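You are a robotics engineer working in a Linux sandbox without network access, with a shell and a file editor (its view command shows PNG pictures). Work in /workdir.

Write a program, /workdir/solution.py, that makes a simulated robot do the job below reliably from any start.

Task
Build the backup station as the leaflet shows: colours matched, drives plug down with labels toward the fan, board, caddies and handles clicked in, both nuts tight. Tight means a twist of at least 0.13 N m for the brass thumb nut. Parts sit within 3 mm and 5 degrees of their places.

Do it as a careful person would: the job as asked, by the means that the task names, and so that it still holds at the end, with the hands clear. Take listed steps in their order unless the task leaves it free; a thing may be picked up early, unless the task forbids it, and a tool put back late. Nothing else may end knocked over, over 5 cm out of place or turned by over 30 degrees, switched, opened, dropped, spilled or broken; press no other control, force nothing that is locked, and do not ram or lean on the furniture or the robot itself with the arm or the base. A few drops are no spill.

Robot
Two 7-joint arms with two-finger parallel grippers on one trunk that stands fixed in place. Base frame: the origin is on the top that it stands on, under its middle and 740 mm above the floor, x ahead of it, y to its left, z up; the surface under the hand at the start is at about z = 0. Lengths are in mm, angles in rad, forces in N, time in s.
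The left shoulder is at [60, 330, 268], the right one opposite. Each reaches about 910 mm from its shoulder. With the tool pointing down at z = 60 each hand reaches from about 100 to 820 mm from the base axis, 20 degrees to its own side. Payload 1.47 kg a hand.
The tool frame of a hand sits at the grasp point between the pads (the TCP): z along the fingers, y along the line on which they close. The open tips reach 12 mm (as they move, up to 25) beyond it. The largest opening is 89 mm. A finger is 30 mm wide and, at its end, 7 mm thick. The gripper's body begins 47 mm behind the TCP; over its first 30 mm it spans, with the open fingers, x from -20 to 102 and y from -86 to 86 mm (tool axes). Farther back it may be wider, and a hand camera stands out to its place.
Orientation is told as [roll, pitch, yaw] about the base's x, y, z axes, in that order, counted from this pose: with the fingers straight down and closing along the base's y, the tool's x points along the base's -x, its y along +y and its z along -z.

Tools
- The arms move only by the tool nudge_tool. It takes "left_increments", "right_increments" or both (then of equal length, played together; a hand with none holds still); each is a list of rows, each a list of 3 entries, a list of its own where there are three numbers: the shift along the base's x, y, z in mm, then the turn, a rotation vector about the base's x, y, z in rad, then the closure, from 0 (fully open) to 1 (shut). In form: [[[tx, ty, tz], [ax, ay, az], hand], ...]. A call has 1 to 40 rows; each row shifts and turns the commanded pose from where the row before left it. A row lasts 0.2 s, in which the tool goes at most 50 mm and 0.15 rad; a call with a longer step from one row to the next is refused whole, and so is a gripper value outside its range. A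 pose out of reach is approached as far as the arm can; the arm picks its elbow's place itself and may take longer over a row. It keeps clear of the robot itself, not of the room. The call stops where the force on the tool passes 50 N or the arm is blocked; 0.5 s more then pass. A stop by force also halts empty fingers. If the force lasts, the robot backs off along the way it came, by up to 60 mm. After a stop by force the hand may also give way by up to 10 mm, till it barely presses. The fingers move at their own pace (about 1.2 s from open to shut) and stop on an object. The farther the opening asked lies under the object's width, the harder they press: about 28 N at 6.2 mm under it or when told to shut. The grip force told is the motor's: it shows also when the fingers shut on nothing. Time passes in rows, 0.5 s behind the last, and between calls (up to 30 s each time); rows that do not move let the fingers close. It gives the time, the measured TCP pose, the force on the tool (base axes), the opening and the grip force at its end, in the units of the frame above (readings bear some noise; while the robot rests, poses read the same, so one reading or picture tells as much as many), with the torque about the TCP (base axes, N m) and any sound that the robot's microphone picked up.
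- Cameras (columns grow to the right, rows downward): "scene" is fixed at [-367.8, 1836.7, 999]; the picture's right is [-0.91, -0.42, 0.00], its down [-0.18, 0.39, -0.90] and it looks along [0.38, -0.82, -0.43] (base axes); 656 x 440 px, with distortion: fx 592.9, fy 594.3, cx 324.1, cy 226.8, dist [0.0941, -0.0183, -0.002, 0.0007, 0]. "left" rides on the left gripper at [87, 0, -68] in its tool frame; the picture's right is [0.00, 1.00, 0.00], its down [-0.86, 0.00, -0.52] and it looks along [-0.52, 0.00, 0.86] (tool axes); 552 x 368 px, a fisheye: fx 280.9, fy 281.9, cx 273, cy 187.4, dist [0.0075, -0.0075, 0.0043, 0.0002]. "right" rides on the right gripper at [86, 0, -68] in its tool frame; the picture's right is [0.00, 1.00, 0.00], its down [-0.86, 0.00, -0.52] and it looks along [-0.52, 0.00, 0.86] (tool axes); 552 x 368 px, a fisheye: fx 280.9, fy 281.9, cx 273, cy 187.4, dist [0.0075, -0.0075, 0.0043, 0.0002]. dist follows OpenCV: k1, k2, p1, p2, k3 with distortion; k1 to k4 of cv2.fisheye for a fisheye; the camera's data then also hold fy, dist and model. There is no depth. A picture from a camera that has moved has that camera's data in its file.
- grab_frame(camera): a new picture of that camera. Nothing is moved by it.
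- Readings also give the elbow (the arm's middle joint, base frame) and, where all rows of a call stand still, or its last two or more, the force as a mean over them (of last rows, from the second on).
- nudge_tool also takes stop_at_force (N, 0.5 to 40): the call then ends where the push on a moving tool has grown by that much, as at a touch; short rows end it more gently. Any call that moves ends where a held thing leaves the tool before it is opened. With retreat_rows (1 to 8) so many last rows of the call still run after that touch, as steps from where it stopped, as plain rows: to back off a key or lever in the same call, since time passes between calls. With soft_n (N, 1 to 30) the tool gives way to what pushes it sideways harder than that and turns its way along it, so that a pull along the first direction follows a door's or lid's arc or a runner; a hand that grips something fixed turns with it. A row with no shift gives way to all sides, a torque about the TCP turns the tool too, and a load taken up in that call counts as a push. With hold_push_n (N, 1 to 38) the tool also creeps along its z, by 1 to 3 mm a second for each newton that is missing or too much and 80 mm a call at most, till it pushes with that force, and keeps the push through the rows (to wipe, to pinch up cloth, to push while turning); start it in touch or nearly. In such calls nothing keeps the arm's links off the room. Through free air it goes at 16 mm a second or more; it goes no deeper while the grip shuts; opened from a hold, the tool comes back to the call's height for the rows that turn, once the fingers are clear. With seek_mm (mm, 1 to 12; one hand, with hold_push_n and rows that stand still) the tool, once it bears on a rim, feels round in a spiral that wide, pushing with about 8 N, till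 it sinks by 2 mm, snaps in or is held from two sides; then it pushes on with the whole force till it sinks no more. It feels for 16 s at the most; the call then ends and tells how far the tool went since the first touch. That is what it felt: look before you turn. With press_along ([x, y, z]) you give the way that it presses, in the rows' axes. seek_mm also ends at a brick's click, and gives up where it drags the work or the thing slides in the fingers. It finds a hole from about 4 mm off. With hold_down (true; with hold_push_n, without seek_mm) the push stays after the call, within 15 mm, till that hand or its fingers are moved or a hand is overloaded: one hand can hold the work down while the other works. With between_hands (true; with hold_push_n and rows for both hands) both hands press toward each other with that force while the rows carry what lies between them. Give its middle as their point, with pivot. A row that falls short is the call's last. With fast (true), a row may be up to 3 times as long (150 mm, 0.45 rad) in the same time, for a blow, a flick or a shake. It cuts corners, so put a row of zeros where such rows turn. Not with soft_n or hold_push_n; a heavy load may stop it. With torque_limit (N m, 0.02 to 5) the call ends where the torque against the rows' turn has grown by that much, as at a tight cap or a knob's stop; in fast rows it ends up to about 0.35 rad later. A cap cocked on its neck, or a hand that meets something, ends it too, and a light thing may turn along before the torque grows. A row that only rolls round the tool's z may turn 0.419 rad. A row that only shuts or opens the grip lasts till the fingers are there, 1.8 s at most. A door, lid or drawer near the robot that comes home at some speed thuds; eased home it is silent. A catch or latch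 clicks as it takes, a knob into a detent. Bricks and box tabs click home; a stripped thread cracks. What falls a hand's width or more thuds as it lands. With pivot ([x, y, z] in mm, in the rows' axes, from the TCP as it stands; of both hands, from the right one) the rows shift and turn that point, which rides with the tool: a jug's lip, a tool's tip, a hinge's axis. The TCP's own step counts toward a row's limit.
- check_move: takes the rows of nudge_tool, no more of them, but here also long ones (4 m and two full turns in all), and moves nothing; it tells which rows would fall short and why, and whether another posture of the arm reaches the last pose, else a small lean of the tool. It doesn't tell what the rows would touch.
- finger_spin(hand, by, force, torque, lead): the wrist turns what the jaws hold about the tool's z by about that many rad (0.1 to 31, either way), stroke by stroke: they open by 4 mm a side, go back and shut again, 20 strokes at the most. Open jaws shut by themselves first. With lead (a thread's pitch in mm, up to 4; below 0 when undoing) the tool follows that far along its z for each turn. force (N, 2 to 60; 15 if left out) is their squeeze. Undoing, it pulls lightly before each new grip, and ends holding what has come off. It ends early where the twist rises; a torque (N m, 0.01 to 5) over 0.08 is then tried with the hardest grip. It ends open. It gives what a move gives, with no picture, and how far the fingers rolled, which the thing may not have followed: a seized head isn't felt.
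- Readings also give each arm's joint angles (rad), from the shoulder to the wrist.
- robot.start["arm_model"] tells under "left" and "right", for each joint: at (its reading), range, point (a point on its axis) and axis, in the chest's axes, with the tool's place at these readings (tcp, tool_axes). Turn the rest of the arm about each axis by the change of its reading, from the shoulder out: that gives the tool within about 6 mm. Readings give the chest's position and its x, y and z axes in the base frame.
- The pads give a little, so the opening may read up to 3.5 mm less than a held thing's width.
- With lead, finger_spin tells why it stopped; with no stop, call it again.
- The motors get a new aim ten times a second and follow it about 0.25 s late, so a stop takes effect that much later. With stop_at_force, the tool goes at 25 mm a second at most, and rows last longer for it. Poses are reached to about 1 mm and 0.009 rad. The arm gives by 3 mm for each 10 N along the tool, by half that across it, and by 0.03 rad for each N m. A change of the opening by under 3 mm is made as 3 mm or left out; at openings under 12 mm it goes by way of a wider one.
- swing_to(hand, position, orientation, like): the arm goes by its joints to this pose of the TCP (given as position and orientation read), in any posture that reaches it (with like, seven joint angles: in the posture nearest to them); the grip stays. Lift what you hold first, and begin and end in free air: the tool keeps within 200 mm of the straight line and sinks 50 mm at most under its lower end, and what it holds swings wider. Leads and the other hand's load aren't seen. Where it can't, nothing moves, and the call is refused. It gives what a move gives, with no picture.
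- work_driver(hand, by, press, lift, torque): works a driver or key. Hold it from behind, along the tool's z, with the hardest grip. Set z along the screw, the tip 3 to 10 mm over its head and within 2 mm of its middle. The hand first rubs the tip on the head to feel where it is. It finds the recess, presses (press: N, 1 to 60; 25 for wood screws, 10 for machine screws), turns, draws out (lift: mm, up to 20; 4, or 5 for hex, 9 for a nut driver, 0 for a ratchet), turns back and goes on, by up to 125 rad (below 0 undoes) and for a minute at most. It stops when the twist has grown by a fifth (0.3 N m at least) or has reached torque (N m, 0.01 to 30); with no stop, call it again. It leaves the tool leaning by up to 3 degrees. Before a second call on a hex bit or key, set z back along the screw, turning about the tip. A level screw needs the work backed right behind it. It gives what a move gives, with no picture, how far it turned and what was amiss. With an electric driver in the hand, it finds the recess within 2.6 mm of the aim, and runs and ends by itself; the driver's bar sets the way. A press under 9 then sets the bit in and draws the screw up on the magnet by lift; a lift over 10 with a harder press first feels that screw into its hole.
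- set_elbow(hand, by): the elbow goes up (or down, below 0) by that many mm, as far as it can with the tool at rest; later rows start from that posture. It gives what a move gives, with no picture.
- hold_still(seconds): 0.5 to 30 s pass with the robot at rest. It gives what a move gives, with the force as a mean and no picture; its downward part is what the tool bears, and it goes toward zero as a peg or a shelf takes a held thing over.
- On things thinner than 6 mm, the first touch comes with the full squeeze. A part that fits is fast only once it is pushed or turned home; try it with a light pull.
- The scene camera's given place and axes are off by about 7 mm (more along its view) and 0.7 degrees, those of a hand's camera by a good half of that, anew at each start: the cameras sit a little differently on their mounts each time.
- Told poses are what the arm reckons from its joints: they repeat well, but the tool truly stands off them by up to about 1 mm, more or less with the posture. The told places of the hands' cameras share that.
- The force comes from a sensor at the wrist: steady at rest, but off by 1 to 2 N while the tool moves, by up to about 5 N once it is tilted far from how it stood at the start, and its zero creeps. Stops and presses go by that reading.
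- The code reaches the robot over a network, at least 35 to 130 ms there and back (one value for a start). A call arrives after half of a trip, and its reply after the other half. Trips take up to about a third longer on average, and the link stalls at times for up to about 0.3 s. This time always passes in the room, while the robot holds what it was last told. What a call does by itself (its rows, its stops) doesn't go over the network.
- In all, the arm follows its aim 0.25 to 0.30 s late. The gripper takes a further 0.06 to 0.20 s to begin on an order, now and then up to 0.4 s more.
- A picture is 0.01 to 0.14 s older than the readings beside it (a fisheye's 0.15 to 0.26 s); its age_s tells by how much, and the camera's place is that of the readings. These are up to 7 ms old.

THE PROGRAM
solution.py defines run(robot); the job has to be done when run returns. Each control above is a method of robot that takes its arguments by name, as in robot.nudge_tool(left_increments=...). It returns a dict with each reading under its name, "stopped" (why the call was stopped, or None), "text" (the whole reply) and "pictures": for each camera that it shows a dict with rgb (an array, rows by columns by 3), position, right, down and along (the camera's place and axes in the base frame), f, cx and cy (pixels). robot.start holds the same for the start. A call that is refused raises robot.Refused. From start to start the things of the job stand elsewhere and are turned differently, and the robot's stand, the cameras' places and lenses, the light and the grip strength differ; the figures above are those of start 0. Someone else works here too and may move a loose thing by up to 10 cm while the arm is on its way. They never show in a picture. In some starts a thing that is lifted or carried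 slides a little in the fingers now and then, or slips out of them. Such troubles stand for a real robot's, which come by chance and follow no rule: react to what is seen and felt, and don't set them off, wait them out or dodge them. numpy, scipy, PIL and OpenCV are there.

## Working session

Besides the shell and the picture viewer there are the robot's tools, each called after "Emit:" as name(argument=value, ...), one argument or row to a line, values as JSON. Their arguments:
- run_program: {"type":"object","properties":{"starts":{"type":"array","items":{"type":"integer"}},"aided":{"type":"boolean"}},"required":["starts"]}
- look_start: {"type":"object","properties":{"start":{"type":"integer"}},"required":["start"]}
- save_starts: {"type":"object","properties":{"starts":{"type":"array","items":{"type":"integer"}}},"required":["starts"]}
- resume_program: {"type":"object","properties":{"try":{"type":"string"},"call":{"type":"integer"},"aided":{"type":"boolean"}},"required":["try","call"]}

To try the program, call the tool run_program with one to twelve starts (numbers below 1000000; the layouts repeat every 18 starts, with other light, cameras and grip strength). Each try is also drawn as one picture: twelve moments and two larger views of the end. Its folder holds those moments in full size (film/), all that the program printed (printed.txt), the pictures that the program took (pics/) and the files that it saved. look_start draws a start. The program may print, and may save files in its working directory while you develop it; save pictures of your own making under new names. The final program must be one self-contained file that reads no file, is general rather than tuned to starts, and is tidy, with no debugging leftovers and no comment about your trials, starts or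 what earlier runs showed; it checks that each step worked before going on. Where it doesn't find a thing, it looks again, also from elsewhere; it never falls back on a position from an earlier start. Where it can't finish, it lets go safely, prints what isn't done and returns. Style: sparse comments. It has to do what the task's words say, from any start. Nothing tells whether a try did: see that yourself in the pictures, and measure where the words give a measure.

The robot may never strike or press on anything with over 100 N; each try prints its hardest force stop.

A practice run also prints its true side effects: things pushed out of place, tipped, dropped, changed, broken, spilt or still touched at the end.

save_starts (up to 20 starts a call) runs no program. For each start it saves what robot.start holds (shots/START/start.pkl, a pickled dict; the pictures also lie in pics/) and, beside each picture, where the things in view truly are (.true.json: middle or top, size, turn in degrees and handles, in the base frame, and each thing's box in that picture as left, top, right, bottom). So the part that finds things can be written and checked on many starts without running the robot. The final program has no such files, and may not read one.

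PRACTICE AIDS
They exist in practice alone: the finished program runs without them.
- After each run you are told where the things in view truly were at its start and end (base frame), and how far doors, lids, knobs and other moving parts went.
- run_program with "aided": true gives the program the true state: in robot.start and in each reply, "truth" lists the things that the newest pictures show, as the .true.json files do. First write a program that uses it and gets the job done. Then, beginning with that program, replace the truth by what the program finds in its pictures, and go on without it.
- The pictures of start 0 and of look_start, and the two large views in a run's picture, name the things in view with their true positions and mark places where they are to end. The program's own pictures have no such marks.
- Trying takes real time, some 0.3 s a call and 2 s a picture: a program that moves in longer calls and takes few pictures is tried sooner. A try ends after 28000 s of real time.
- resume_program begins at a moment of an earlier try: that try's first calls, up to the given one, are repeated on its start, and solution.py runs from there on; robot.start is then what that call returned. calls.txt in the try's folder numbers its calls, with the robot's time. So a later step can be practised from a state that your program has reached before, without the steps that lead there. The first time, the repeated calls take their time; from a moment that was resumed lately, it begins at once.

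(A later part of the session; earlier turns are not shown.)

```bash
cd /workdir/dev; cat src/d_parts.py src/e_find.py src/g_bench.py
```

```text
# ---------------------------------------------------------------- the kit

def finger_shape(opening):
    lines = np.array([((15.5, 7, -15), (15.5, 7, -1)), ((15.5, 2.4, 0), (15.5, 6.6, 0)), ((15.5, 2.7, 0), (15.5, 6.9, 0)),
                      ((-10, -0.3, -1), (10, -0.3, -1)), ((-15, -0.3, -33), (-15, -0.3, -5)),
                      ((8, 13.3, -31), (8, 13.3, -12)), ((8, 21, -45.5), (8, 27, -52.5))])
    lines += (0, opening / 2, tip_reach(opening) - 1.5)
    return Shape([], np.vstack([lines, lines * (1, -1, 1)]), step=1.3)


END, SIDE, RIM, STUD = 111.0, 44.65, 100.0, 103.5
BAYS = {"blue": 32.0, "green": 4.0, "yellow": -24.0, "red": -52.0}


def housing_shape():
    walls = [(-END, END, s * 41, s * SIDE, 0, RIM) for s in (-1, 1)] + [(s * 95.5, s * END, -SIDE, SIDE, 0, RIM) for s in (-1, 1)]
    studs = [(s * (STUD - 5), s * (STUD + 5), -5, 5, RIM, RIM + 35) for s in (-1, 1)]
    lines = ring(-END, END, -SIDE, SIDE, RIM) + [((u, -40, RIM), (u, 40, RIM)) for u in (-95.5, 95.5)]
    lines += [((u, v, 10), (u, v, RIM)) for u in (-END, END) for v in (-SIDE, SIDE)]
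    marks = []
    for bay, edge, s in itertools.product(BAYS.values(), (-9, 9), (-1, 1)):
        u = bay + edge
        marks += [((u, s * 42.3, RIM), (u, s * 44.3, RIM)), ((u, s * SIDE, RIM - 1), (u, s * SIDE, RIM - 9))]
    return Shape(walls + studs, lines, marks)


HOUSING = housing_shape()


def mirrored(boxes, us=(1,), vs=(-1, 1)):
    return [(s * u0, s * u1, t * v0, t * v1, z0, z1) for u0, u1, v0, v1, z0, z1 in boxes for s in us for t in vs]


def circle(radius, z, v=0.0):
    points = [(radius * np.cos(a), v + radius * np.sin(a), z) for a in np.linspace(0, 2 * PI, 33)]
    return list(zip(points, points[1:]))


class Kind:
    """A sort of part: x runs through its thickness, y along its width and z up from its foot.

    patch is the size and height of the area that shows its tint from above; rests are the ways that it may lie."""

    def __init__(self, shape, tint, patch, rests=(np.eye(4),)):
        self.shape, self.tint, self.patch, self.rests = shape, tint, np.array(patch, float), rests
        self.low, self.high = shape.boxes[..., 0].min(0), shape.boxes[..., 1].max(0)


RACK_TOP = 26.0
RACKED = (shift(z=6),)
RACK = Shape([(-26, 26, -53, 53, 0, RACK_TOP)], step=50)
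HANDLE_RESTS = [shift(z=height) @ turn(y=k * PI / 2) @ shift(z=-10) for k, height in enumerate((10, 7.5, 10, 7.5))]
BOARD = Kind(Shape([(-0.8, 0.8, -39.5, 39.5, 0, 90), (-5, 5, -25, 25, 86, 100)]), "white", (10, 50, 104), RACKED)
FILTER = Kind(Shape([(-3, 3, -39.5, 39.5, 0, 98)]), "white", (6, 79, 103), RACKED)
FAN = Kind(Shape([(-7.5, 7.5, -39.5, 39.5, 0, 79)]), "dark", (15, 79, 84), RACKED)
DRIVE_LINES = ring(-4.75, 3.9, -35, 35, 100) + ring(-4.75, 4.75, -35, 35, 0) + box_lines(-4.75, 4.3, -35, 35, 0, 100)[8:]
DRIVE = Kind(Shape([(-4.75, 4.1, -35, 35, 0, 100)], DRIVE_LINES), "dark", (10, 70, 105), RACKED)
CADDY_SHAPE = Shape(mirrored([(-7.5, 7.5, 35.5, 39.5, 0, 92)]) + mirrored(
    [(5.5, 7.5, 29.5, 39.5, 0, 92), (5.5, 7.5, -1, 39.5, 68, 80), (5.5, 7.5, -1, 39.5, 0, 4)], (-1, 1)))
HANDLE_SHAPE = Shape([(-7.5, 7.5, -39.5, 39.5, 13, 20)] + mirrored([(-7.5, 7.5, 29.5, 39.5, 0, 20)]), step=1.5)
CADDIES = {colour: Kind(CADDY_SHAPE, colour, (15, 79, 84), RACKED) for colour in BAYS}
HANDLES = {colour: Kind(HANDLE_SHAPE, colour, (15, 79, 12), HANDLE_RESTS) for colour in BAYS}
LID = Kind(Shape([(-45, 45, -112, 112, 0, 25), (-7, 7, -35, 35, 25, 42)], step=4), "dark", (90, 224, 22))
CLOSED = Shape([(-112, 112, -45, 45, 0, RIM + 25), (-35, 35, -7, 7, RIM + 25, RIM + 42)], step=4)
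NUT = Kind(Shape([(-6.5, 6.5, -6.5, 6.5, 0, 10)], circle(9.5, 10) + circle(9.5, 0)), "brass", (16, 16, 8))
CASE = Kind(HOUSING, "dim", (80, 190, 95), (turn(z=PI / 2), turn(z=-PI / 2)))
# ---------------------------------------------------------------- finding things

BENCH = Plan((430, -150), (560, 1000), 3)


def block(pose, u0, u1, v0, v1, z0, z1):
    """An obstacle: the pose of a box's middle and its half sizes."""
    return pose @ shift((u0 + u1) / 2, (v0 + v1) / 2, (z0 + z1) / 2), np.abs([u1 - u0, v1 - v0, z1 - z0]) / 2


def bare_table(views):
    hits, seen = tint_share(views, "table", BENCH.at(0))
    return BENCH.morph(hits > 0.5, cv2.MORPH_OPEN, 12), seen > 0.9


def find_walls(views):
    """The straight ends of the table top to the right and ahead, taken to be walls."""
    bare, seen = bare_table(views)
    bare = BENCH.morph(bare, cv2.MORPH_OPEN, 33)
    rim = BENCH.xy[bare & BENCH.morph(seen & ~bare, cv2.MORPH_DILATE, 9)]
    walls = {}
    for name, around in (("side wall", -PI / 2), ("front wall", 0)):
        angles = around + span(0.6, 0.005)
        depth = rim @ [np.cos(angles), np.sin(angles)]
        end = np.percentile(depth, 99.7, axis=0)
        support = np.clip(1 - abs(end - 3 - depth) / 8, 0, 1).sum(0)
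        best = support.argmax()
        if support[best] * BENCH.step > 60:
            walls[name] = block(turn(z=angles[best]), end[best], end[best] + 600, -2000, 2000, -100, 2000)
    return walls


MOUNT_DOUBT = (2.5, 2.5, 6, 0.008, 0.008, 0.008)
ARM_DOUBT = (0.4, 0.4, 0.4, 0.0015, 0.0015, 0.0015)


def finger_view(view):
    whole = copy.copy(view)
    whole.free = np.pad(np.ones_like(view.free)[3:-3, 3:-3], 3)
    return whole


def mount_from_fingers(view):
    """Where the camera sits on its hand, told from the outline of the open fingers."""
    mount = inv(view.tool) @ view.pose
    fingers = finger_shape(view.opening).moved(inv(mount))
    steps = lattice(span(9, 1), span(9, 1), span(18, 1.5), [0], [0], [0])
    return mount @ inv(locate([finger_view(view)], fingers, view.pose, steps, MOUNT_DOUBT, 3)[0]) @ view.pose


def mount_from_housing(views, housing):
    """The camera's mount and the housing's pose, from views of the housing all round."""
    fingers, wholes = finger_shape(views[0].opening), [finger_view(view) for view in views]

    def scene(numbers):
        terms, undo = [], inv(twist(numbers[:6]))
        for view, whole, error in zip(views, wholes, numbers[12:].reshape(-1, 6)):
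            seeming = view.pose @ undo @ inv(view.pose) @ view.tool
            terms += [(whole, fingers, seeming, ()),
                      (view, HOUSING, seeming @ twist(error) @ inv(view.tool) @ housing @ twist(numbers[6:12]), ())]
        return terms

    spread = np.r_[MOUNT_DOUBT, 3, 3, 0.15, 0.001, 0.001, 0.02, np.tile(ARM_DOUBT, len(views))]
    numbers, share = adjust(scene, spread, (7, 5, 4, 3, 2, 1.5, 1.5))
    return inv(views[0].tool) @ views[0].pose @ twist(numbers[:6]), housing @ twist(numbers[6:12]), share


def peaks(plan, layer, ground, size, count, margin=8):
    """The poses where a patch of this size stands out most in a layer, with its ground showing round it."""
    grid = Plan((0, 0), [norm(size) / 2 + margin] * 2, plan.step).xy
    best, turned = np.full(layer.shape, -1.0), np.zeros(layer.shape)
    for angle in np.arange(0, PI, 8 / size[1]) if size[1] > size[0] else [0]:
        out = (abs(grid @ turn(z=angle)[:2, :2]) - size / 2).max(-1)
        inner, outer = np.clip(0.5 - out / plan.step, 0, 1), (out > 1.5) & (out < margin + 1.5)
        inner, outer = inner / inner.sum(), outer / outer.sum()
        score = cv2.filter2D(layer, -1, inner - 0.8 * outer) * np.minimum(1.4 * cv2.filter2D(ground, -1, outer), 1)
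        turned[score > best], best = angle, np.maximum(score, best)
    found = []
    for _ in range(count):
        at = np.unravel_index(best.argmax(), best.shape)
        found.append((shift(*plan.xy[at]) @ turn(z=turned[at]), best[at]))
        best[(abs((plan.xy - plan.xy[at]) @ found[-1][0][:2, :2]) < (0.7 * size + 8)).all(-1)] = -1
    return found


def settle(views, kind, spot, doubt=6.0):
    """The pose in which a thing near a spot on the bench best matches the views, and how well it does."""
    best, sway = (spot, 0.0), doubt / kind.patch[1] * (kind.patch[1] > kind.patch[0])
    steps = lattice(span(doubt, 1), span(doubt, 1), [0], [0], [0], np.unique(np.linspace(-1.5, 1.5, 9) * sway))
    for rest in kind.rests:
        pose, share = locate(views, kind.shape.moved(rest), spot, steps, (3, 3, 0.2, 0.002, 0.002, sway + 1e-4),
                             blockers=[(RACK, spot)] * (kind.rests is RACKED))
        best = max(best, (pose @ rest, share), key=lambda found: found[1])
    return best


def sightings(views, kind, plan=BENCH, count=8):
    """Merit and pose of each place where the views show a thing of this kind, the likeliest first."""
    hits, seen = tint_share(views, kind.tint, plan.at(kind.patch[2]))
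    if kind.rests is RACKED:
        ground = tint_share(views, "wood", plan.at(RACK_TOP))[0]
    else:
        ground = tint_share(views, "table", plan.at(0))[0]
        seen = 0.3 * seen + 0.7 * (hits + tint_share(views, "table", plan.at(kind.patch[2]))[0])
    found = []
    for spot, contrast in peaks(plan, hits / np.maximum(seen, 1), np.minimum(ground, 1), kind.patch[:2], count):
        top = apply(spot, [(0, 0, kind.patch[2])])
        points = apply(spot, lattice(span(kind.patch[0] / 2, 3), span(kind.patch[1] / 2, 3), kind.patch[2:]))
        near = sorted((view for view in views if lookup(view.mask(kind.tint), view.project(points)).mean() > 0.35),
                      key=lambda view: norm(view.eye - top[0]))
        if contrast > 0.15 and near:
            pose, share = settle(near[:3], kind, spot, 6 + kind.patch[0] / 12)
            found.append((share * contrast ** 0.5, pose))
    return sorted(found, key=lambda sighting: -sighting[0])


def find_leaflet(views, housing):
    """The leaning white sheet nearest to the housing, as an obstacle."""
    lean = turn(y=PI / 6)
    sheet = apply(lean, lattice([0], span(196, 49), (8, 60, 130, 220, 305)))
    border = apply(lean, np.vstack([lattice([0], (-232, 232), span(140, 35) + 160), lattice([0], span(196, 28), (-25, -8, 338))]))

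    def merit(poses):
        white, seen = tint_share(views, "white", apply(poses, sheet))
        table = tint_share(views, "table", apply(poses, np.vstack([sheet, border])))[0]
        return white.mean(1) - 3 * table[:, :len(sheet)].mean(1) + table[:, len(sheet):].mean(1)

    pose = shift(*housing[:2, 3]) @ shift(x=150)
    for scale in (1, 0.5, 0.25, 0.1, 0.04):
        poses = pose @ twists(scale * lattice(span(150, 25), span(200, 40), [0], [0], [0], span(0.7, 0.14)))
        pose = poses[merit(poses).argmax()]
    return {"leaflet": block(pose @ lean, -4, 170, -221, 221, -100, 328)} if merit(pose[None])[0] > 1 else {}


def marks_shown(views, housing):
    """How plainly the colour marks show where this pose of the housing has them."""
    return sum(tint_share(views, colour, apply(housing, lattice(bay + span(6, 2), (-44.5, 44.5), (RIM - 4, RIM))))[0].mean()
               for colour, bay in BAYS.items())


def front_mark(view, kind, pose):
    """Grows with how much the face that x points out of looks like a drive's label or the board's heat sink."""
    if kind.shape is DRIVE.shape:
        face = view.project(apply(pose, lattice([5], span(26, 4), range(70, 94, 4))))
        return np.median(lookup(view.hsv, face)[:, 2])
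    red, green, blue = lookup(view.rgb, view.project(apply(pose, lattice([8], span(10, 2), range(62, 78, 2))))).mean(0)
    return (red - blue) / (red + green + blue)
# ---------------------------------------------------------------- looking round

def footprint(kind, pose):
    """The spot on the bench under a thing, with y along its width."""
    middle = apply(pose, [(kind.low + kind.high) / 2])[0]
    return shift(*middle[:2]) @ turn(z=np.arctan2(-pose[0, 1], pose[1, 1]))


def bounds(kind, pose):
    return block(pose, *np.c_[kind.low, kind.high].ravel())


def above(tool, opening, tips=CLEAR):
    return shift(z=tips + tip_reach(opening) - tool[2, 3]) @ tool


class Bench:
    """Looks for the parts and keeps track of the housing."""

    def __init__(self, rig):
        self.rig, self.views, self.housing, self.shape = rig, [], None, HOUSING
        for hand in HANDS:
            picture = rig.robot.start["pictures"][hand]
            rig.mount[hand] = mount_from_fingers(rig.view(hand, picture))
            self.views.append(rig.view(hand, picture))
        rig.obstacles.update(find_walls(self.views))

    def peer(self, poses, hands=HANDS):
        """A view from whichever of the poses is easiest to take."""
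        cost, hand, pose = min(((self.rig.plan(hand, [pose])[0] + apart(pose, self.rig.tool(hand))[0] / 500, hand, pose)
                                for hand in hands for pose in poses), key=lambda option: option[0])
        if cost == np.inf:
            return []
        self.rig.rise(hand)
        self.rig.reach(hand, [pose])
        return [self.rig.look(hand)]

    def survey(self, sweep=0):
        end = -750
        if "side wall" in self.rig.obstacles:
            wall, half = self.rig.obstacles["side wall"]
            face = wall @ shift(x=-half[0] - 150)
            end = max(end, face[1, 3] + (face[0, 3] - 400) * face[0, 0] / face[1, 0])
        columns = np.linspace(end, 450, int((450 - end) / 300) + 2 + sweep)
        rows = ((490, 0.3), (270, 0.1)) if sweep % 2 == 0 else ((620, 0.4), (400, 0.3), (230, 0.3))
        self.views = []
        for hand, own in (("left", columns[columns > -60]), ("right", columns[columns <= -60][::-1])):
            for k, y in enumerate(own):
                for x, pitch in rows[::(-1) ** k]:
                    for inward in (0, 40, 80):
                        views = self.peer([shift(x, y + inward, 330) @ turn(z=PI) @ turn(y=pitch) @ TOOL_DOWN], [hand])
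                        if views:
                            self.views += views
                            break

    def find_housing(self):
        for sweep in range(3):
            self.survey(sweep)
            for merit, pose in sightings(self.views, CASE, count=4)[:1]:
                note("housing", merit, pose)  #D
                if merit > 0.35:
                    self.place_housing(max((pose, pose @ turn(z=PI)), key=lambda way: marks_shown(self.views, way)))
                    self.rig.obstacles.update(find_leaflet(self.views, pose))
                    return
        raise Trouble("the housing was not found")

    def place_housing(self, pose):
        self.housing = pose = shift(*pose[:2, 3]) @ turn(z=heading(pose))
        self.rig.obstacles["housing"] = block(pose, -112, 112, -45, 45, 0, RIM)
        for side in (-1, 1):
            self.rig.obstacles[f"stud {side}"] = block(pose @ shift(side * STUD), -4, 4, -4, 4, RIM, RIM + 35)

    def calibrate(self, hand):
        poses = [self.housing @ turn(z=k * PI / 2) @ shift(15, 0, 230 - k % 2 * 40) @ TOOL_DOWN for k in range(4)]
        poses.sort(key=lambda pose: heading(pose))
        views = [view for pose in poses for view in self.peer([pose], [hand])]
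        if len(views) >= 2:
            mount, housing, share = mount_from_housing(views, self.housing)
            note("calibrate", hand, len(views), share, inv(self.housing) @ housing)  #D
            if share > 0.55:
                self.rig.mount[hand] = mount
                self.place_housing(housing)
                for view in self.views:
                    view.pose = view.tool @ self.rig.mount[view.hand]

    def follow_housing(self, view, blockers=()):
        """Measures the housing anew in a close view."""
        steps = lattice(span(5, 1), span(5, 1), [0], [0], [0], span(0.03, 0.01))
        pose, share = locate([view], self.shape, self.housing, steps, (2, 2, 0.3, 0.001, 0.001, 0.01), blockers=blockers, keep=2)
        note("  housing", share, inv(self.housing) @ pose)  #D
        if share < 0.45:
            raise Trouble("the housing is not where it was")
        self.place_housing(pose)
        return pose

    def both_faces(self, kind, pose, hand):
        """Views of a standing part from either side, and its pose with x out of the label or heat sink."""
        spots = [shift(55, -10) @ turn(z=-PI / 2), shift(55, 10) @ turn(z=PI / 2), shift(-25) @ turn(z=PI)]
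        views = []
        for face in (pose, pose @ turn(z=PI)):
            poses = [above(face @ spot @ TOOL_DOWN, 0) for spot in spots]
            views += self.peer(poses[:2], [hand]) or self.peer(poses)
        if len(views) < 2:
            raise Trouble("its faces cannot be seen")
        pose = settle(views, kind, footprint(kind, pose), 8)[0]
        faces = (pose, pose @ turn(z=PI))
        marks = [front_mark(view, kind, face) for view, face in zip(views, faces)]
        note("  front", marks)  #D
        return views, faces[np.argmax(marks)]

    def candidates(self, kind, views, plan=BENCH):
        found = [(merit, pose) for merit, pose in sightings(views, kind, plan) if merit > 0.2
                 and (abs((inv(self.housing) @ footprint(kind, pose))[:2, 3]) > (112, 45)).any()]
        note("  candidates", [(merit, pose[:2, 3]) for merit, pose in found[:4]])  #D
        return [pose for merit, pose in found if merit > 0.6 * found[0][0]]

    def look_round(self, kind, pose, hand):
        """Where a fresh view from high above shows a thing that is not at its old place."""
        spot = shift(*pose[:2, 3])
        views = self.peer([spot @ turn(z=yaw) @ shift(0, 0, 330) @ turn(y=0.3) @ TOOL_DOWN for yaw in span(PI, PI / 4)], [hand])
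        return self.candidates(kind, views, Plan(pose[:2, 3], (200, 200), 2.5))[:1] if views else []

    def free_spots(self, radius, near):
        bare = bare_table(self.views)[0]
        spots = BENCH.xy[::8, ::8][(cv2.distanceTransform(bare.astype(np.uint8), cv2.DIST_L2, 5) * BENCH.step > radius)[::8, ::8]]
        return [shift(*spot) for spot in sorted(spots, key=lambda spot: norm(spot - near[:2, 3]))]
```

```bash
cd /workdir/dev; cat src/c_view.py; cat data.py
```

```text
# ---------------------------------------------------------------- pictures

TABLE_RGB = np.array([0.31, 0.44, 0.45], np.float32)
# hue, saturation and value ranges once a picture is balanced on the table's colour
TINTS = {
    "table": ((166, 200), (0.2, 0.62), (0.14, 0.75)),
    "red": ((342, 371), (0.42, 1), (0.1, 9)),
    "yellow": ((43, 72), (0.42, 1), (0.14, 9)),
    "green": ((95, 152), (0.3, 1), (0.1, 9)),
    "blue": ((205, 240), (0.36, 1), (0.1, 9)),
    "wood": ((16, 42), (0.25, 0.85), (0.2, 9)),
    "brass": ((25, 70), (0.3, 1), (0.12, 9)),
    "white": ((0, 360), (0, 0.2), (0.5, 9)),
    "dark": ((0, 360), (0, 0.25), (0, 0.36)),
    "dim": ((0, 360), (0, 1), (0, 0.2)),
}


def reading_pose(reply, hand):
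    roll, pitch, yaw = reply[hand + "_orientation"]
    return shift(*reply[hand + "_position"]) @ turn(z=yaw) @ turn(y=pitch) @ turn(x=roll) @ TOOL_DOWN


def picture_pose(picture):
    pose = shift(*picture["position"])
    u, _, v = np.linalg.svd(np.array([picture["right"], picture["down"], picture["along"]], float).T)
    pose[:3, :3] = u @ v
    return pose


def lookup(image, pixels, how=cv2.INTER_LINEAR):
    flat = pixels.reshape(-1, 2).astype(np.float32)
    padded = np.pad(flat, ((0, 1024 - len(flat) % 1024), (0, 0))).reshape(-1, 1024, 2)
    values = cv2.remap(image, padded, None, how).reshape((-1,) + image.shape[2:])
    return values[:len(flat)].reshape(pixels.shape[:-1] + image.shape[2:])


class View:
    """A hand camera's picture, its pose, and the pixels that the fingers leave free."""

    def __init__(self, picture, hand, tool, mount, opening):
        self.hand, self.tool, self.pose, self.opening = hand, tool, tool @ mount, opening
        self.focal = np.array([picture["f"], picture["fy"]])
        self.centre = np.array([picture["cx"], picture["cy"]])
        self.dist = picture["dist"]
        rgb = cv2.GaussianBlur(np.asarray(picture["rgb"], np.float32) / 255, (0, 0), 0.6)
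        self.free = self.free_pixels(rgb.shape[:2])
        hue, sat, val = cv2.split(cv2.cvtColor(rgb, cv2.COLOR_RGB2HSV))
        table = (abs(hue - 170) < 28) & (sat > 0.16) & (sat < 0.5) & (val > 0.15) & (self.free > 0)
        if table.sum() > 300:
            table &= val >= np.percentile(val[table], 40)
            rgb *= TABLE_RGB / np.median(rgb[table], 0)
        self.rgb, self.hsv = rgb, cv2.cvtColor(rgb, cv2.COLOR_RGB2HSV)
        self.masks = {}

    @property
    def eye(self):
        return self.pose[:3, 3]

    def free_pixels(self, size):
        free = np.zeros(size, np.float32)
        cv2.circle(free[2:-2, 2:-2], (int(self.centre[0]), int(self.centre[1])), int(1.03 * self.focal[0]), 1, -1)
        half, tip = self.opening / 2, tip_reach(self.opening)
        for side in (-1, 1):
            knuckle = [(3, -40), (15, -40), (36, -57), (36, -75), (-half / 2, -75)]
            for width, outline in ((17, lattice((-1, 8), (1, -40))), (10, lattice((0, 14), (-8, -45))), (17, knuckle)):
                corners = [(x, side * (half + y), tip + z) for x in (-width, width) for y, z in outline]
                cv2.fillConvexPoly(free, cv2.convexHull(self.project(apply(self.tool, corners)).astype(np.int32)), 0)
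        free[int(self.project(apply(self.tool, [(20, 0, -42)]))[0, 1]):] = 0
        return free

    def project(self, points):
        local = (points - self.eye) @ self.pose[:3, :3]
        radius = np.hypot(local[..., 0], local[..., 1]) + 1e-9
        angle = np.arctan2(radius, local[..., 2])
        bent = angle * np.polyval([*self.dist[3::-1], 1], np.minimum(angle, 1.3) ** 2)
        return local[..., :2] * (bent / radius)[..., None] * self.focal + self.centre

    def mask(self, tint):
        if tint not in self.masks:
            (h0, h1), (s0, s1), (v0, v1) = TINTS[tint]
            hue, sat, val = cv2.split(self.hsv)
            hit = ((hue - h0) % 360 <= h1 - h0) & (sat >= s0) & (sat <= s1) & (val >= v0) & (val <= v1)
            self.masks[tint] = hit * self.free
        return self.masks[tint]


def tint_share(views, tint, points):
    """For each point, how many views show the tint there and how many see the place at all."""
    hits = seen = 0
    for view in views:
        pixels = view.project(points)
        hits = hits + lookup(view.mask(tint), pixels)
        seen = seen + lookup(view.free, pixels)
    return hits, seen


class Plan:
    """A level grid of points."""

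    def __init__(self, centre, half, step):
        self.step = step
        self.xy = np.stack(np.meshgrid(span(half[0], step), span(half[1], step), indexing="ij"), -1) + centre[:2]

    def at(self, z):
        return np.dstack([self.xy, np.full(self.xy.shape[:2], float(z))])

    def morph(self, mask, kind, size):
        kernel = cv2.getStructuringElement(cv2.MORPH_ELLIPSE, (int(size / self.step) | 1,) * 2)
        return cv2.morphologyEx(mask.astype(np.uint8), kind, kernel) > 0

    def blobs(self, mask, least_area):
        count, labels, stats, _ = cv2.connectedComponentsWithStats(mask.astype(np.uint8))
        order = sorted(range(1, count), key=lambda k: -stats[k, 4])
        return [self.xy[labels == k] for k in order if stats[k, 4] * self.step ** 2 >= least_area]


def outline(points):
    """The smallest rectangle round the points: its pose, with y along the long side, width and length."""
    (x, y), (width, length), angle = cv2.minAreaRect(points.astype(np.float32))
    if width > length:
        width, length, angle = length, width, angle + 90
    return shift(x, y) @ turn(z=np.radians(angle)), width, length


# ---------------------------------------------------------------- edge models

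def ring(u0, u1, v0, v1, z):
    corners = [(u0, v0, z), (u1, v0, z), (u1, v1, z), (u0, v1, z)]
    return list(zip(corners, corners[1:] + corners[:1]))


def box_lines(u0, u1, v0, v1, z0, z1):
    posts = [((u, v, z0), (u, v, z1)) for u in (u0, u1) for v in (v0, v1)]
    return ring(u0, u1, v0, v1, z0) + ring(u0, u1, v0, v1, z1) + posts


class Shape:
    """A rigid thing as boxes and as points along its edges."""

    def __init__(self, boxes, lines=None, marks=(), step=2.5):
        self.boxes = np.sort(np.array(boxes, float).reshape(-1, 3, 2))
        points, tangents = self.sample([line for box in boxes for line in box_lines(*box)] if lines is None else lines, step)
        if lines is None:
            probes = points[:, None] + 0.1 * lattice(*[(-1, 1)] * 3)
            filled = ((probes[..., None, :] > self.boxes[..., 0]) & (probes[..., None, :] < self.boxes[..., 1])).all(-1)
            convex = filled.any(-1).sum(-1) <= 2
            points, tangents = points[convex], tangents[convex]
        if marks:
            points, tangents = map(np.vstack, zip((points, tangents), self.sample(marks, step / 3)))
        self.points, self.tangents = points, tangents

    @staticmethod
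    def sample(lines, step):
        points, tangents = [], []
        for a, b in np.array(lines, float):
            count = int(max(1, norm(b - a) / step, min(8, 2 * norm(b - a))))
            points.append(a + np.outer((np.arange(count) + 0.5) / count, b - a))
            tangents.append(np.tile(unit(b - a), (count, 1)))
        return np.vstack(points), np.vstack(tangents)

    def moved(self, pose):
        """The same shape after a shift and quarter turns."""
        other = copy.copy(self)
        other.points, other.tangents = apply(pose, self.points), self.tangents @ pose[:3, :3].T
        other.boxes = np.sort(np.swapaxes(apply(pose, np.swapaxes(self.boxes, 1, 2)), 1, 2))
        return other

    def hides(self, pose, eye, points, grow=-0.25):
        eye = apply(inv(pose), [eye])[0]
        rays = (apply(inv(pose), points) - eye)[:, None] + 1e-7
        near, far = (self.boxes[..., 0] - grow - eye) / rays, (self.boxes[..., 1] + grow - eye) / rays
        enter, leave = np.minimum(near, far).max(2), np.maximum(near, far).min(2)
        return ((enter < leave) & (enter < 1) & (leave > 0)).any(1)

    def visible(self, view, pose, blockers=()):
        """The edge points that the view should show, their pixels, and the edges' normals there."""
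        points = apply(pose, self.points)
        pixels = view.project(points)
        along = view.project(apply(pose, self.points + 0.5 * self.tangents)) - pixels
        shown = (lookup(view.free, pixels) > 0.99) & (norm(along) > 0.12) & ~self.hides(pose, view.eye, points)
        for shape, place in blockers:
            shown &= ~shape.hides(place, view.eye, points, 1.0)
        return self.points[shown], pixels[shown], unit(along[shown])[:, ::-1] * (1, -1)


def find_edges(view, pixels, normals, reach):
    """The likeliest edge along each normal: how far off it lies and how clear it is (0 to 1)."""
    steps = span(reach + 1, 0.25)
    line = pixels[:, None] + normals[:, None] * steps[:, None]
    across = normals[:, None, ::-1] * (1, -1)
    light = abs(sum(lookup(view.rgb, line + k * across, cv2.INTER_CUBIC) for k in (-1, 0, 1)) / 3) ** 2
    slope, steps = norm(light[:, 4:] - light[:, :-4]), steps[2:-2]
    shade = np.sqrt(light)
    clarity = np.minimum(norm(shade[:, 4:] - shade[:, :-4]) / (0.035 + 0.13 * norm(shade[:, 2:-2])), 1)
    peak = (slope[:, 1:-1] >= slope[:, :-2]) & (slope[:, 1:-1] > slope[:, 2:])
    merit = peak * (clarity * np.exp(-(steps / reach) ** 2))[:, 1:-1]
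    row, best = np.arange(len(pixels)), merit.argmax(1) + 1
    a, b, c = slope[row, best - 1], slope[row, best], slope[row, best + 1]
    found = steps[best] + np.clip(0.125 * (a - c) / np.minimum(a - 2 * b + c, -1e-9), -0.2, 0.2)
    return found, np.clip(1.25 * clarity[row, best] - 0.25, 0, 1) * peak.any(1)


def adjust(scene, spread, reaches):
    """Tunes numbers till the shapes lie on the edges in their views.

    scene(numbers) lists (view, shape, pose, blockers); spread is the doubt in each number.
    Returns the numbers and the share of the edges that the pictures bear out."""
    spread = np.asarray(spread, float)
    amount, share, eye = np.zeros(len(spread)), 0.0, np.eye(len(spread))
    for reach in reaches:
        probes = [scene(spread * (amount + 0.01 * row)) for row in eye]
        slopes, errors, weights = [], [], []
        for k, (view, shape, pose, blockers) in enumerate(scene(spread * amount)):
            points, pixels, normals = shape.visible(view, pose, blockers)
            if len(points):
                moved = view.project(apply(np.array([probe[k][2] for probe in probes]), points))
                slopes.append(((moved - pixels) * normals).sum(-1).T / 0.01)
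                found, clarity = find_edges(view, pixels, normals, reach)
                errors.append(found)
                weights.append(clarity)
        if sum(map(len, errors)) < 12:
            return 0 * spread, 0.0
        slopes, errors, weights = map(np.concatenate, (slopes, errors, weights))
        step = 0 * amount
        for _ in range(6):
            trust = weights / (1 + ((errors - slopes @ step) / (0.25 * reach)) ** 2)
            step = np.linalg.solve(slopes.T * trust @ slopes + 0.7 * eye, slopes.T @ (trust * errors) - 0.7 * amount)
        amount += step
        share = np.mean(np.minimum(2 * weights, 1) * (abs(errors - slopes @ step) < 0.8))
    return spread * amount, share


def fit(views, shape, pose, spread, reaches=(4, 3, 2, 1.5, 1.5), blockers=()):
    step, share = adjust(lambda step: [(view, shape, pose @ twist(step), blockers) for view in views], spread, reaches)
    return pose @ twist(step), share


def search(views, shape, pose, steps, width, blockers=(), keep=1):
    """Of the given steps away from a pose, the poses whose edges lie on the most contrast."""
    trials, merit = pose @ twists(steps), np.zeros(len(steps))
    for view in views:
        points, _, normals = shape.visible(view, pose, blockers)
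        thin = len(points) // 150 + 1
        pixels, normals = view.project(apply(trials, points[::thin])), width * normals[::thin]
        one, other = lookup(view.rgb, pixels + normals), lookup(view.rgb, pixels - normals)
        contrast = norm(one - other) / (0.08 + 0.15 * norm(one + other))
        merit += (np.tanh(contrast) * lookup(view.free, pixels)).sum(1) * thin
    best = []
    for _ in range(keep):
        best.append(merit.argmax())
        merit[norm((steps - steps[best[-1]]) * (1, 1, 1, 30, 30, 30)) < 4] = -1
    return trials[best]


def locate(views, shape, pose, steps, spread, width=2.0, blockers=(), keep=3):
    fits = [fit(views, shape, trial, spread, blockers=blockers)
            for trial in search(views, shape, pose, steps, width, blockers, keep)]
    return max(fits, key=lambda found: found[1])
import lib,pickle,time,json,glob
from lib import save,grid,up
from sol import *
import sol
STARTS=[0,3,7,9,12,13,16,17]
def truth(i):
    o={}
    for c in ('scene','left','right'):
        t=json.load(open(f'/workdir/shots/{i%18}/pics/000_{c}.true.json'))
        for x in (t if isinstance(t,list) else t['things']): o[x['name'],tuple(x['centre'])]=x
    return list(o.values())
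def tpose(x,z=0): return shift(*x['centre'][:2],z)@turn(z=np.radians(x['yaw']))
def get(i,n): return [x for x in truth(i) if x['name']==n]
def load(i,cal=True):
    S=pickle.load(open(f'/workdir/runs/007_start{i}/shots.pkl','rb')); M={}; H=tpose(get(i,'backup station housing')[0]); info={}
    def mk(s,m):
        v=View(s[2],s[1],reading_pose(s[3],s[1]),m,s[3][s[1]+'_opening']); v.tag=s[0]; v.hand=s[1]; return v
    for s in S[:2]:
        h=s[1]; M[h]=mount_from_fingers(mk(s,inv(reading_pose(s[3],h))@picture_pose(s[2])))
        vs=[mk(x,M[h]) for x in S if x[:2]==('cal',h)]
        if vs and cal: m,hh,sh=mount_from_housing(vs,H); info[h]=(M[h],m,hh,sh,H); M[h]=m
    return [mk(s,M[s[1]]) for s in S],info
def img(v,g=0.75): return (255*np.clip(v.rgb if hasattr(v,'rgb') else v,0,1)**g).astype(np.uint8)
def draw(v,items,k=3,crop=True,pad=15,size=None,g=0.6,box=None):
    im=up(img(v,g),k); al=[]
    for n,it in enumerate(items):
        uv=(it[0].visible(v,*it[1:])[1]+.5)*k-.5; al.append(uv)
        for u in uv.round().astype(int): im[u[1]:u[1]+2,u[0]:u[0]+2]=[(255,0,255),(0,255,255),(255,128,0)][n%3]
    if box is not None: im=im[box[1]*k:box[3]*k,box[0]*k:box[2]*k]
    elif crop and len(al[0]):
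        al=al[0] if crop==1 else np.vstack(al); a=np.maximum(al.min(0)-pad*k,0).astype(int); b=(al.max(0)+pad*k).astype(int); im=im[a[1]:b[1],a[0]:b[0]]
    if size: f=size/max(im.shape); im=cv2.resize(im,None,fx=f,fy=f,interpolation=cv2.INTER_AREA)
    return np.ascontiguousarray(im)
def mv(m): return np.r_[m[:3,3],lib.logm(m[:3,:3]@lib.CAMR.T)*1000]
def off(p): return (offset(p)*[1,1,1,1e3,1e3,1e3]).round(1)
PAL=dict(table=(0,70,70),dark=(60,0,60),white=(255,255,255),wood=(160,90,20),red=(255,0,0),yellow=(255,255,0),green=(0,255,0),blue=(60,60,255))
def classes(v):
    o=np.full(v.rgb.shape,120,np.uint8)*(v.free[...,None]>0)
    for k,c in PAL.items(): o[v.mask(k)>0]=c
    return o.astype(np.uint8)
def load8(run='008_start0',i=0):
    M={h:x[1] for h,x in load(i)[1].items()}; V=[]
    for f in sorted(glob.glob(f'/workdir/runs/{run}/shot???.pkl')):
        s=pickle.load(open(f,'rb')); v=View(s[2],s[1],reading_pose(s[3],s[1]),M[s[1]],s[3][s[1]+'_opening']); v.tag=s[0]; v.hand=s[1]; v.last=s[3]; v.truth=s[4]; V.append(v)
    return V
def plane(v,pose,axes,r0,r1,res=0.2,g=0.55,gridstep=10):
    a=np.arange(*r0,res); b=np.arange(*r1,res)[::-1]; P=np.zeros((len(b),len(a),3)); P[...,axes[0]]=a[None]; P[...,axes[1]]=b[:,None]
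    im=img(lookup(v.rgb,v.project(apply(pose,P)),cv2.INTER_CUBIC),g)
    for k in np.nonzero(abs((a+res/2)%gridstep)<res*.99)[0]: im[::4,k]=[255,0,255] if abs(a[k])>1 else [255,255,0]
    for k in np.nonzero(abs((b+res/2)%gridstep)<res*.99)[0]: im[k,::4]=[255,0,255] if abs(b[k])>1 else [255,255,0]
    return im
class Run:
    def __init__(s,run):
        s.raw=[]; f=open(glob.glob(f'/workdir/runs/{run}')[0]+'/views.pkl','rb')
        while 1:
            try: s.raw.append(pickle.load(f))
            except EOFError: break
    def __getitem__(s,k):
        h,p,T,M,o,x=s.raw[k]; p=dict(p); p['rgb']=cv2.imdecode(p['rgb'],1); v=View(p,h,T,M,o); v.extra=x; return v
```

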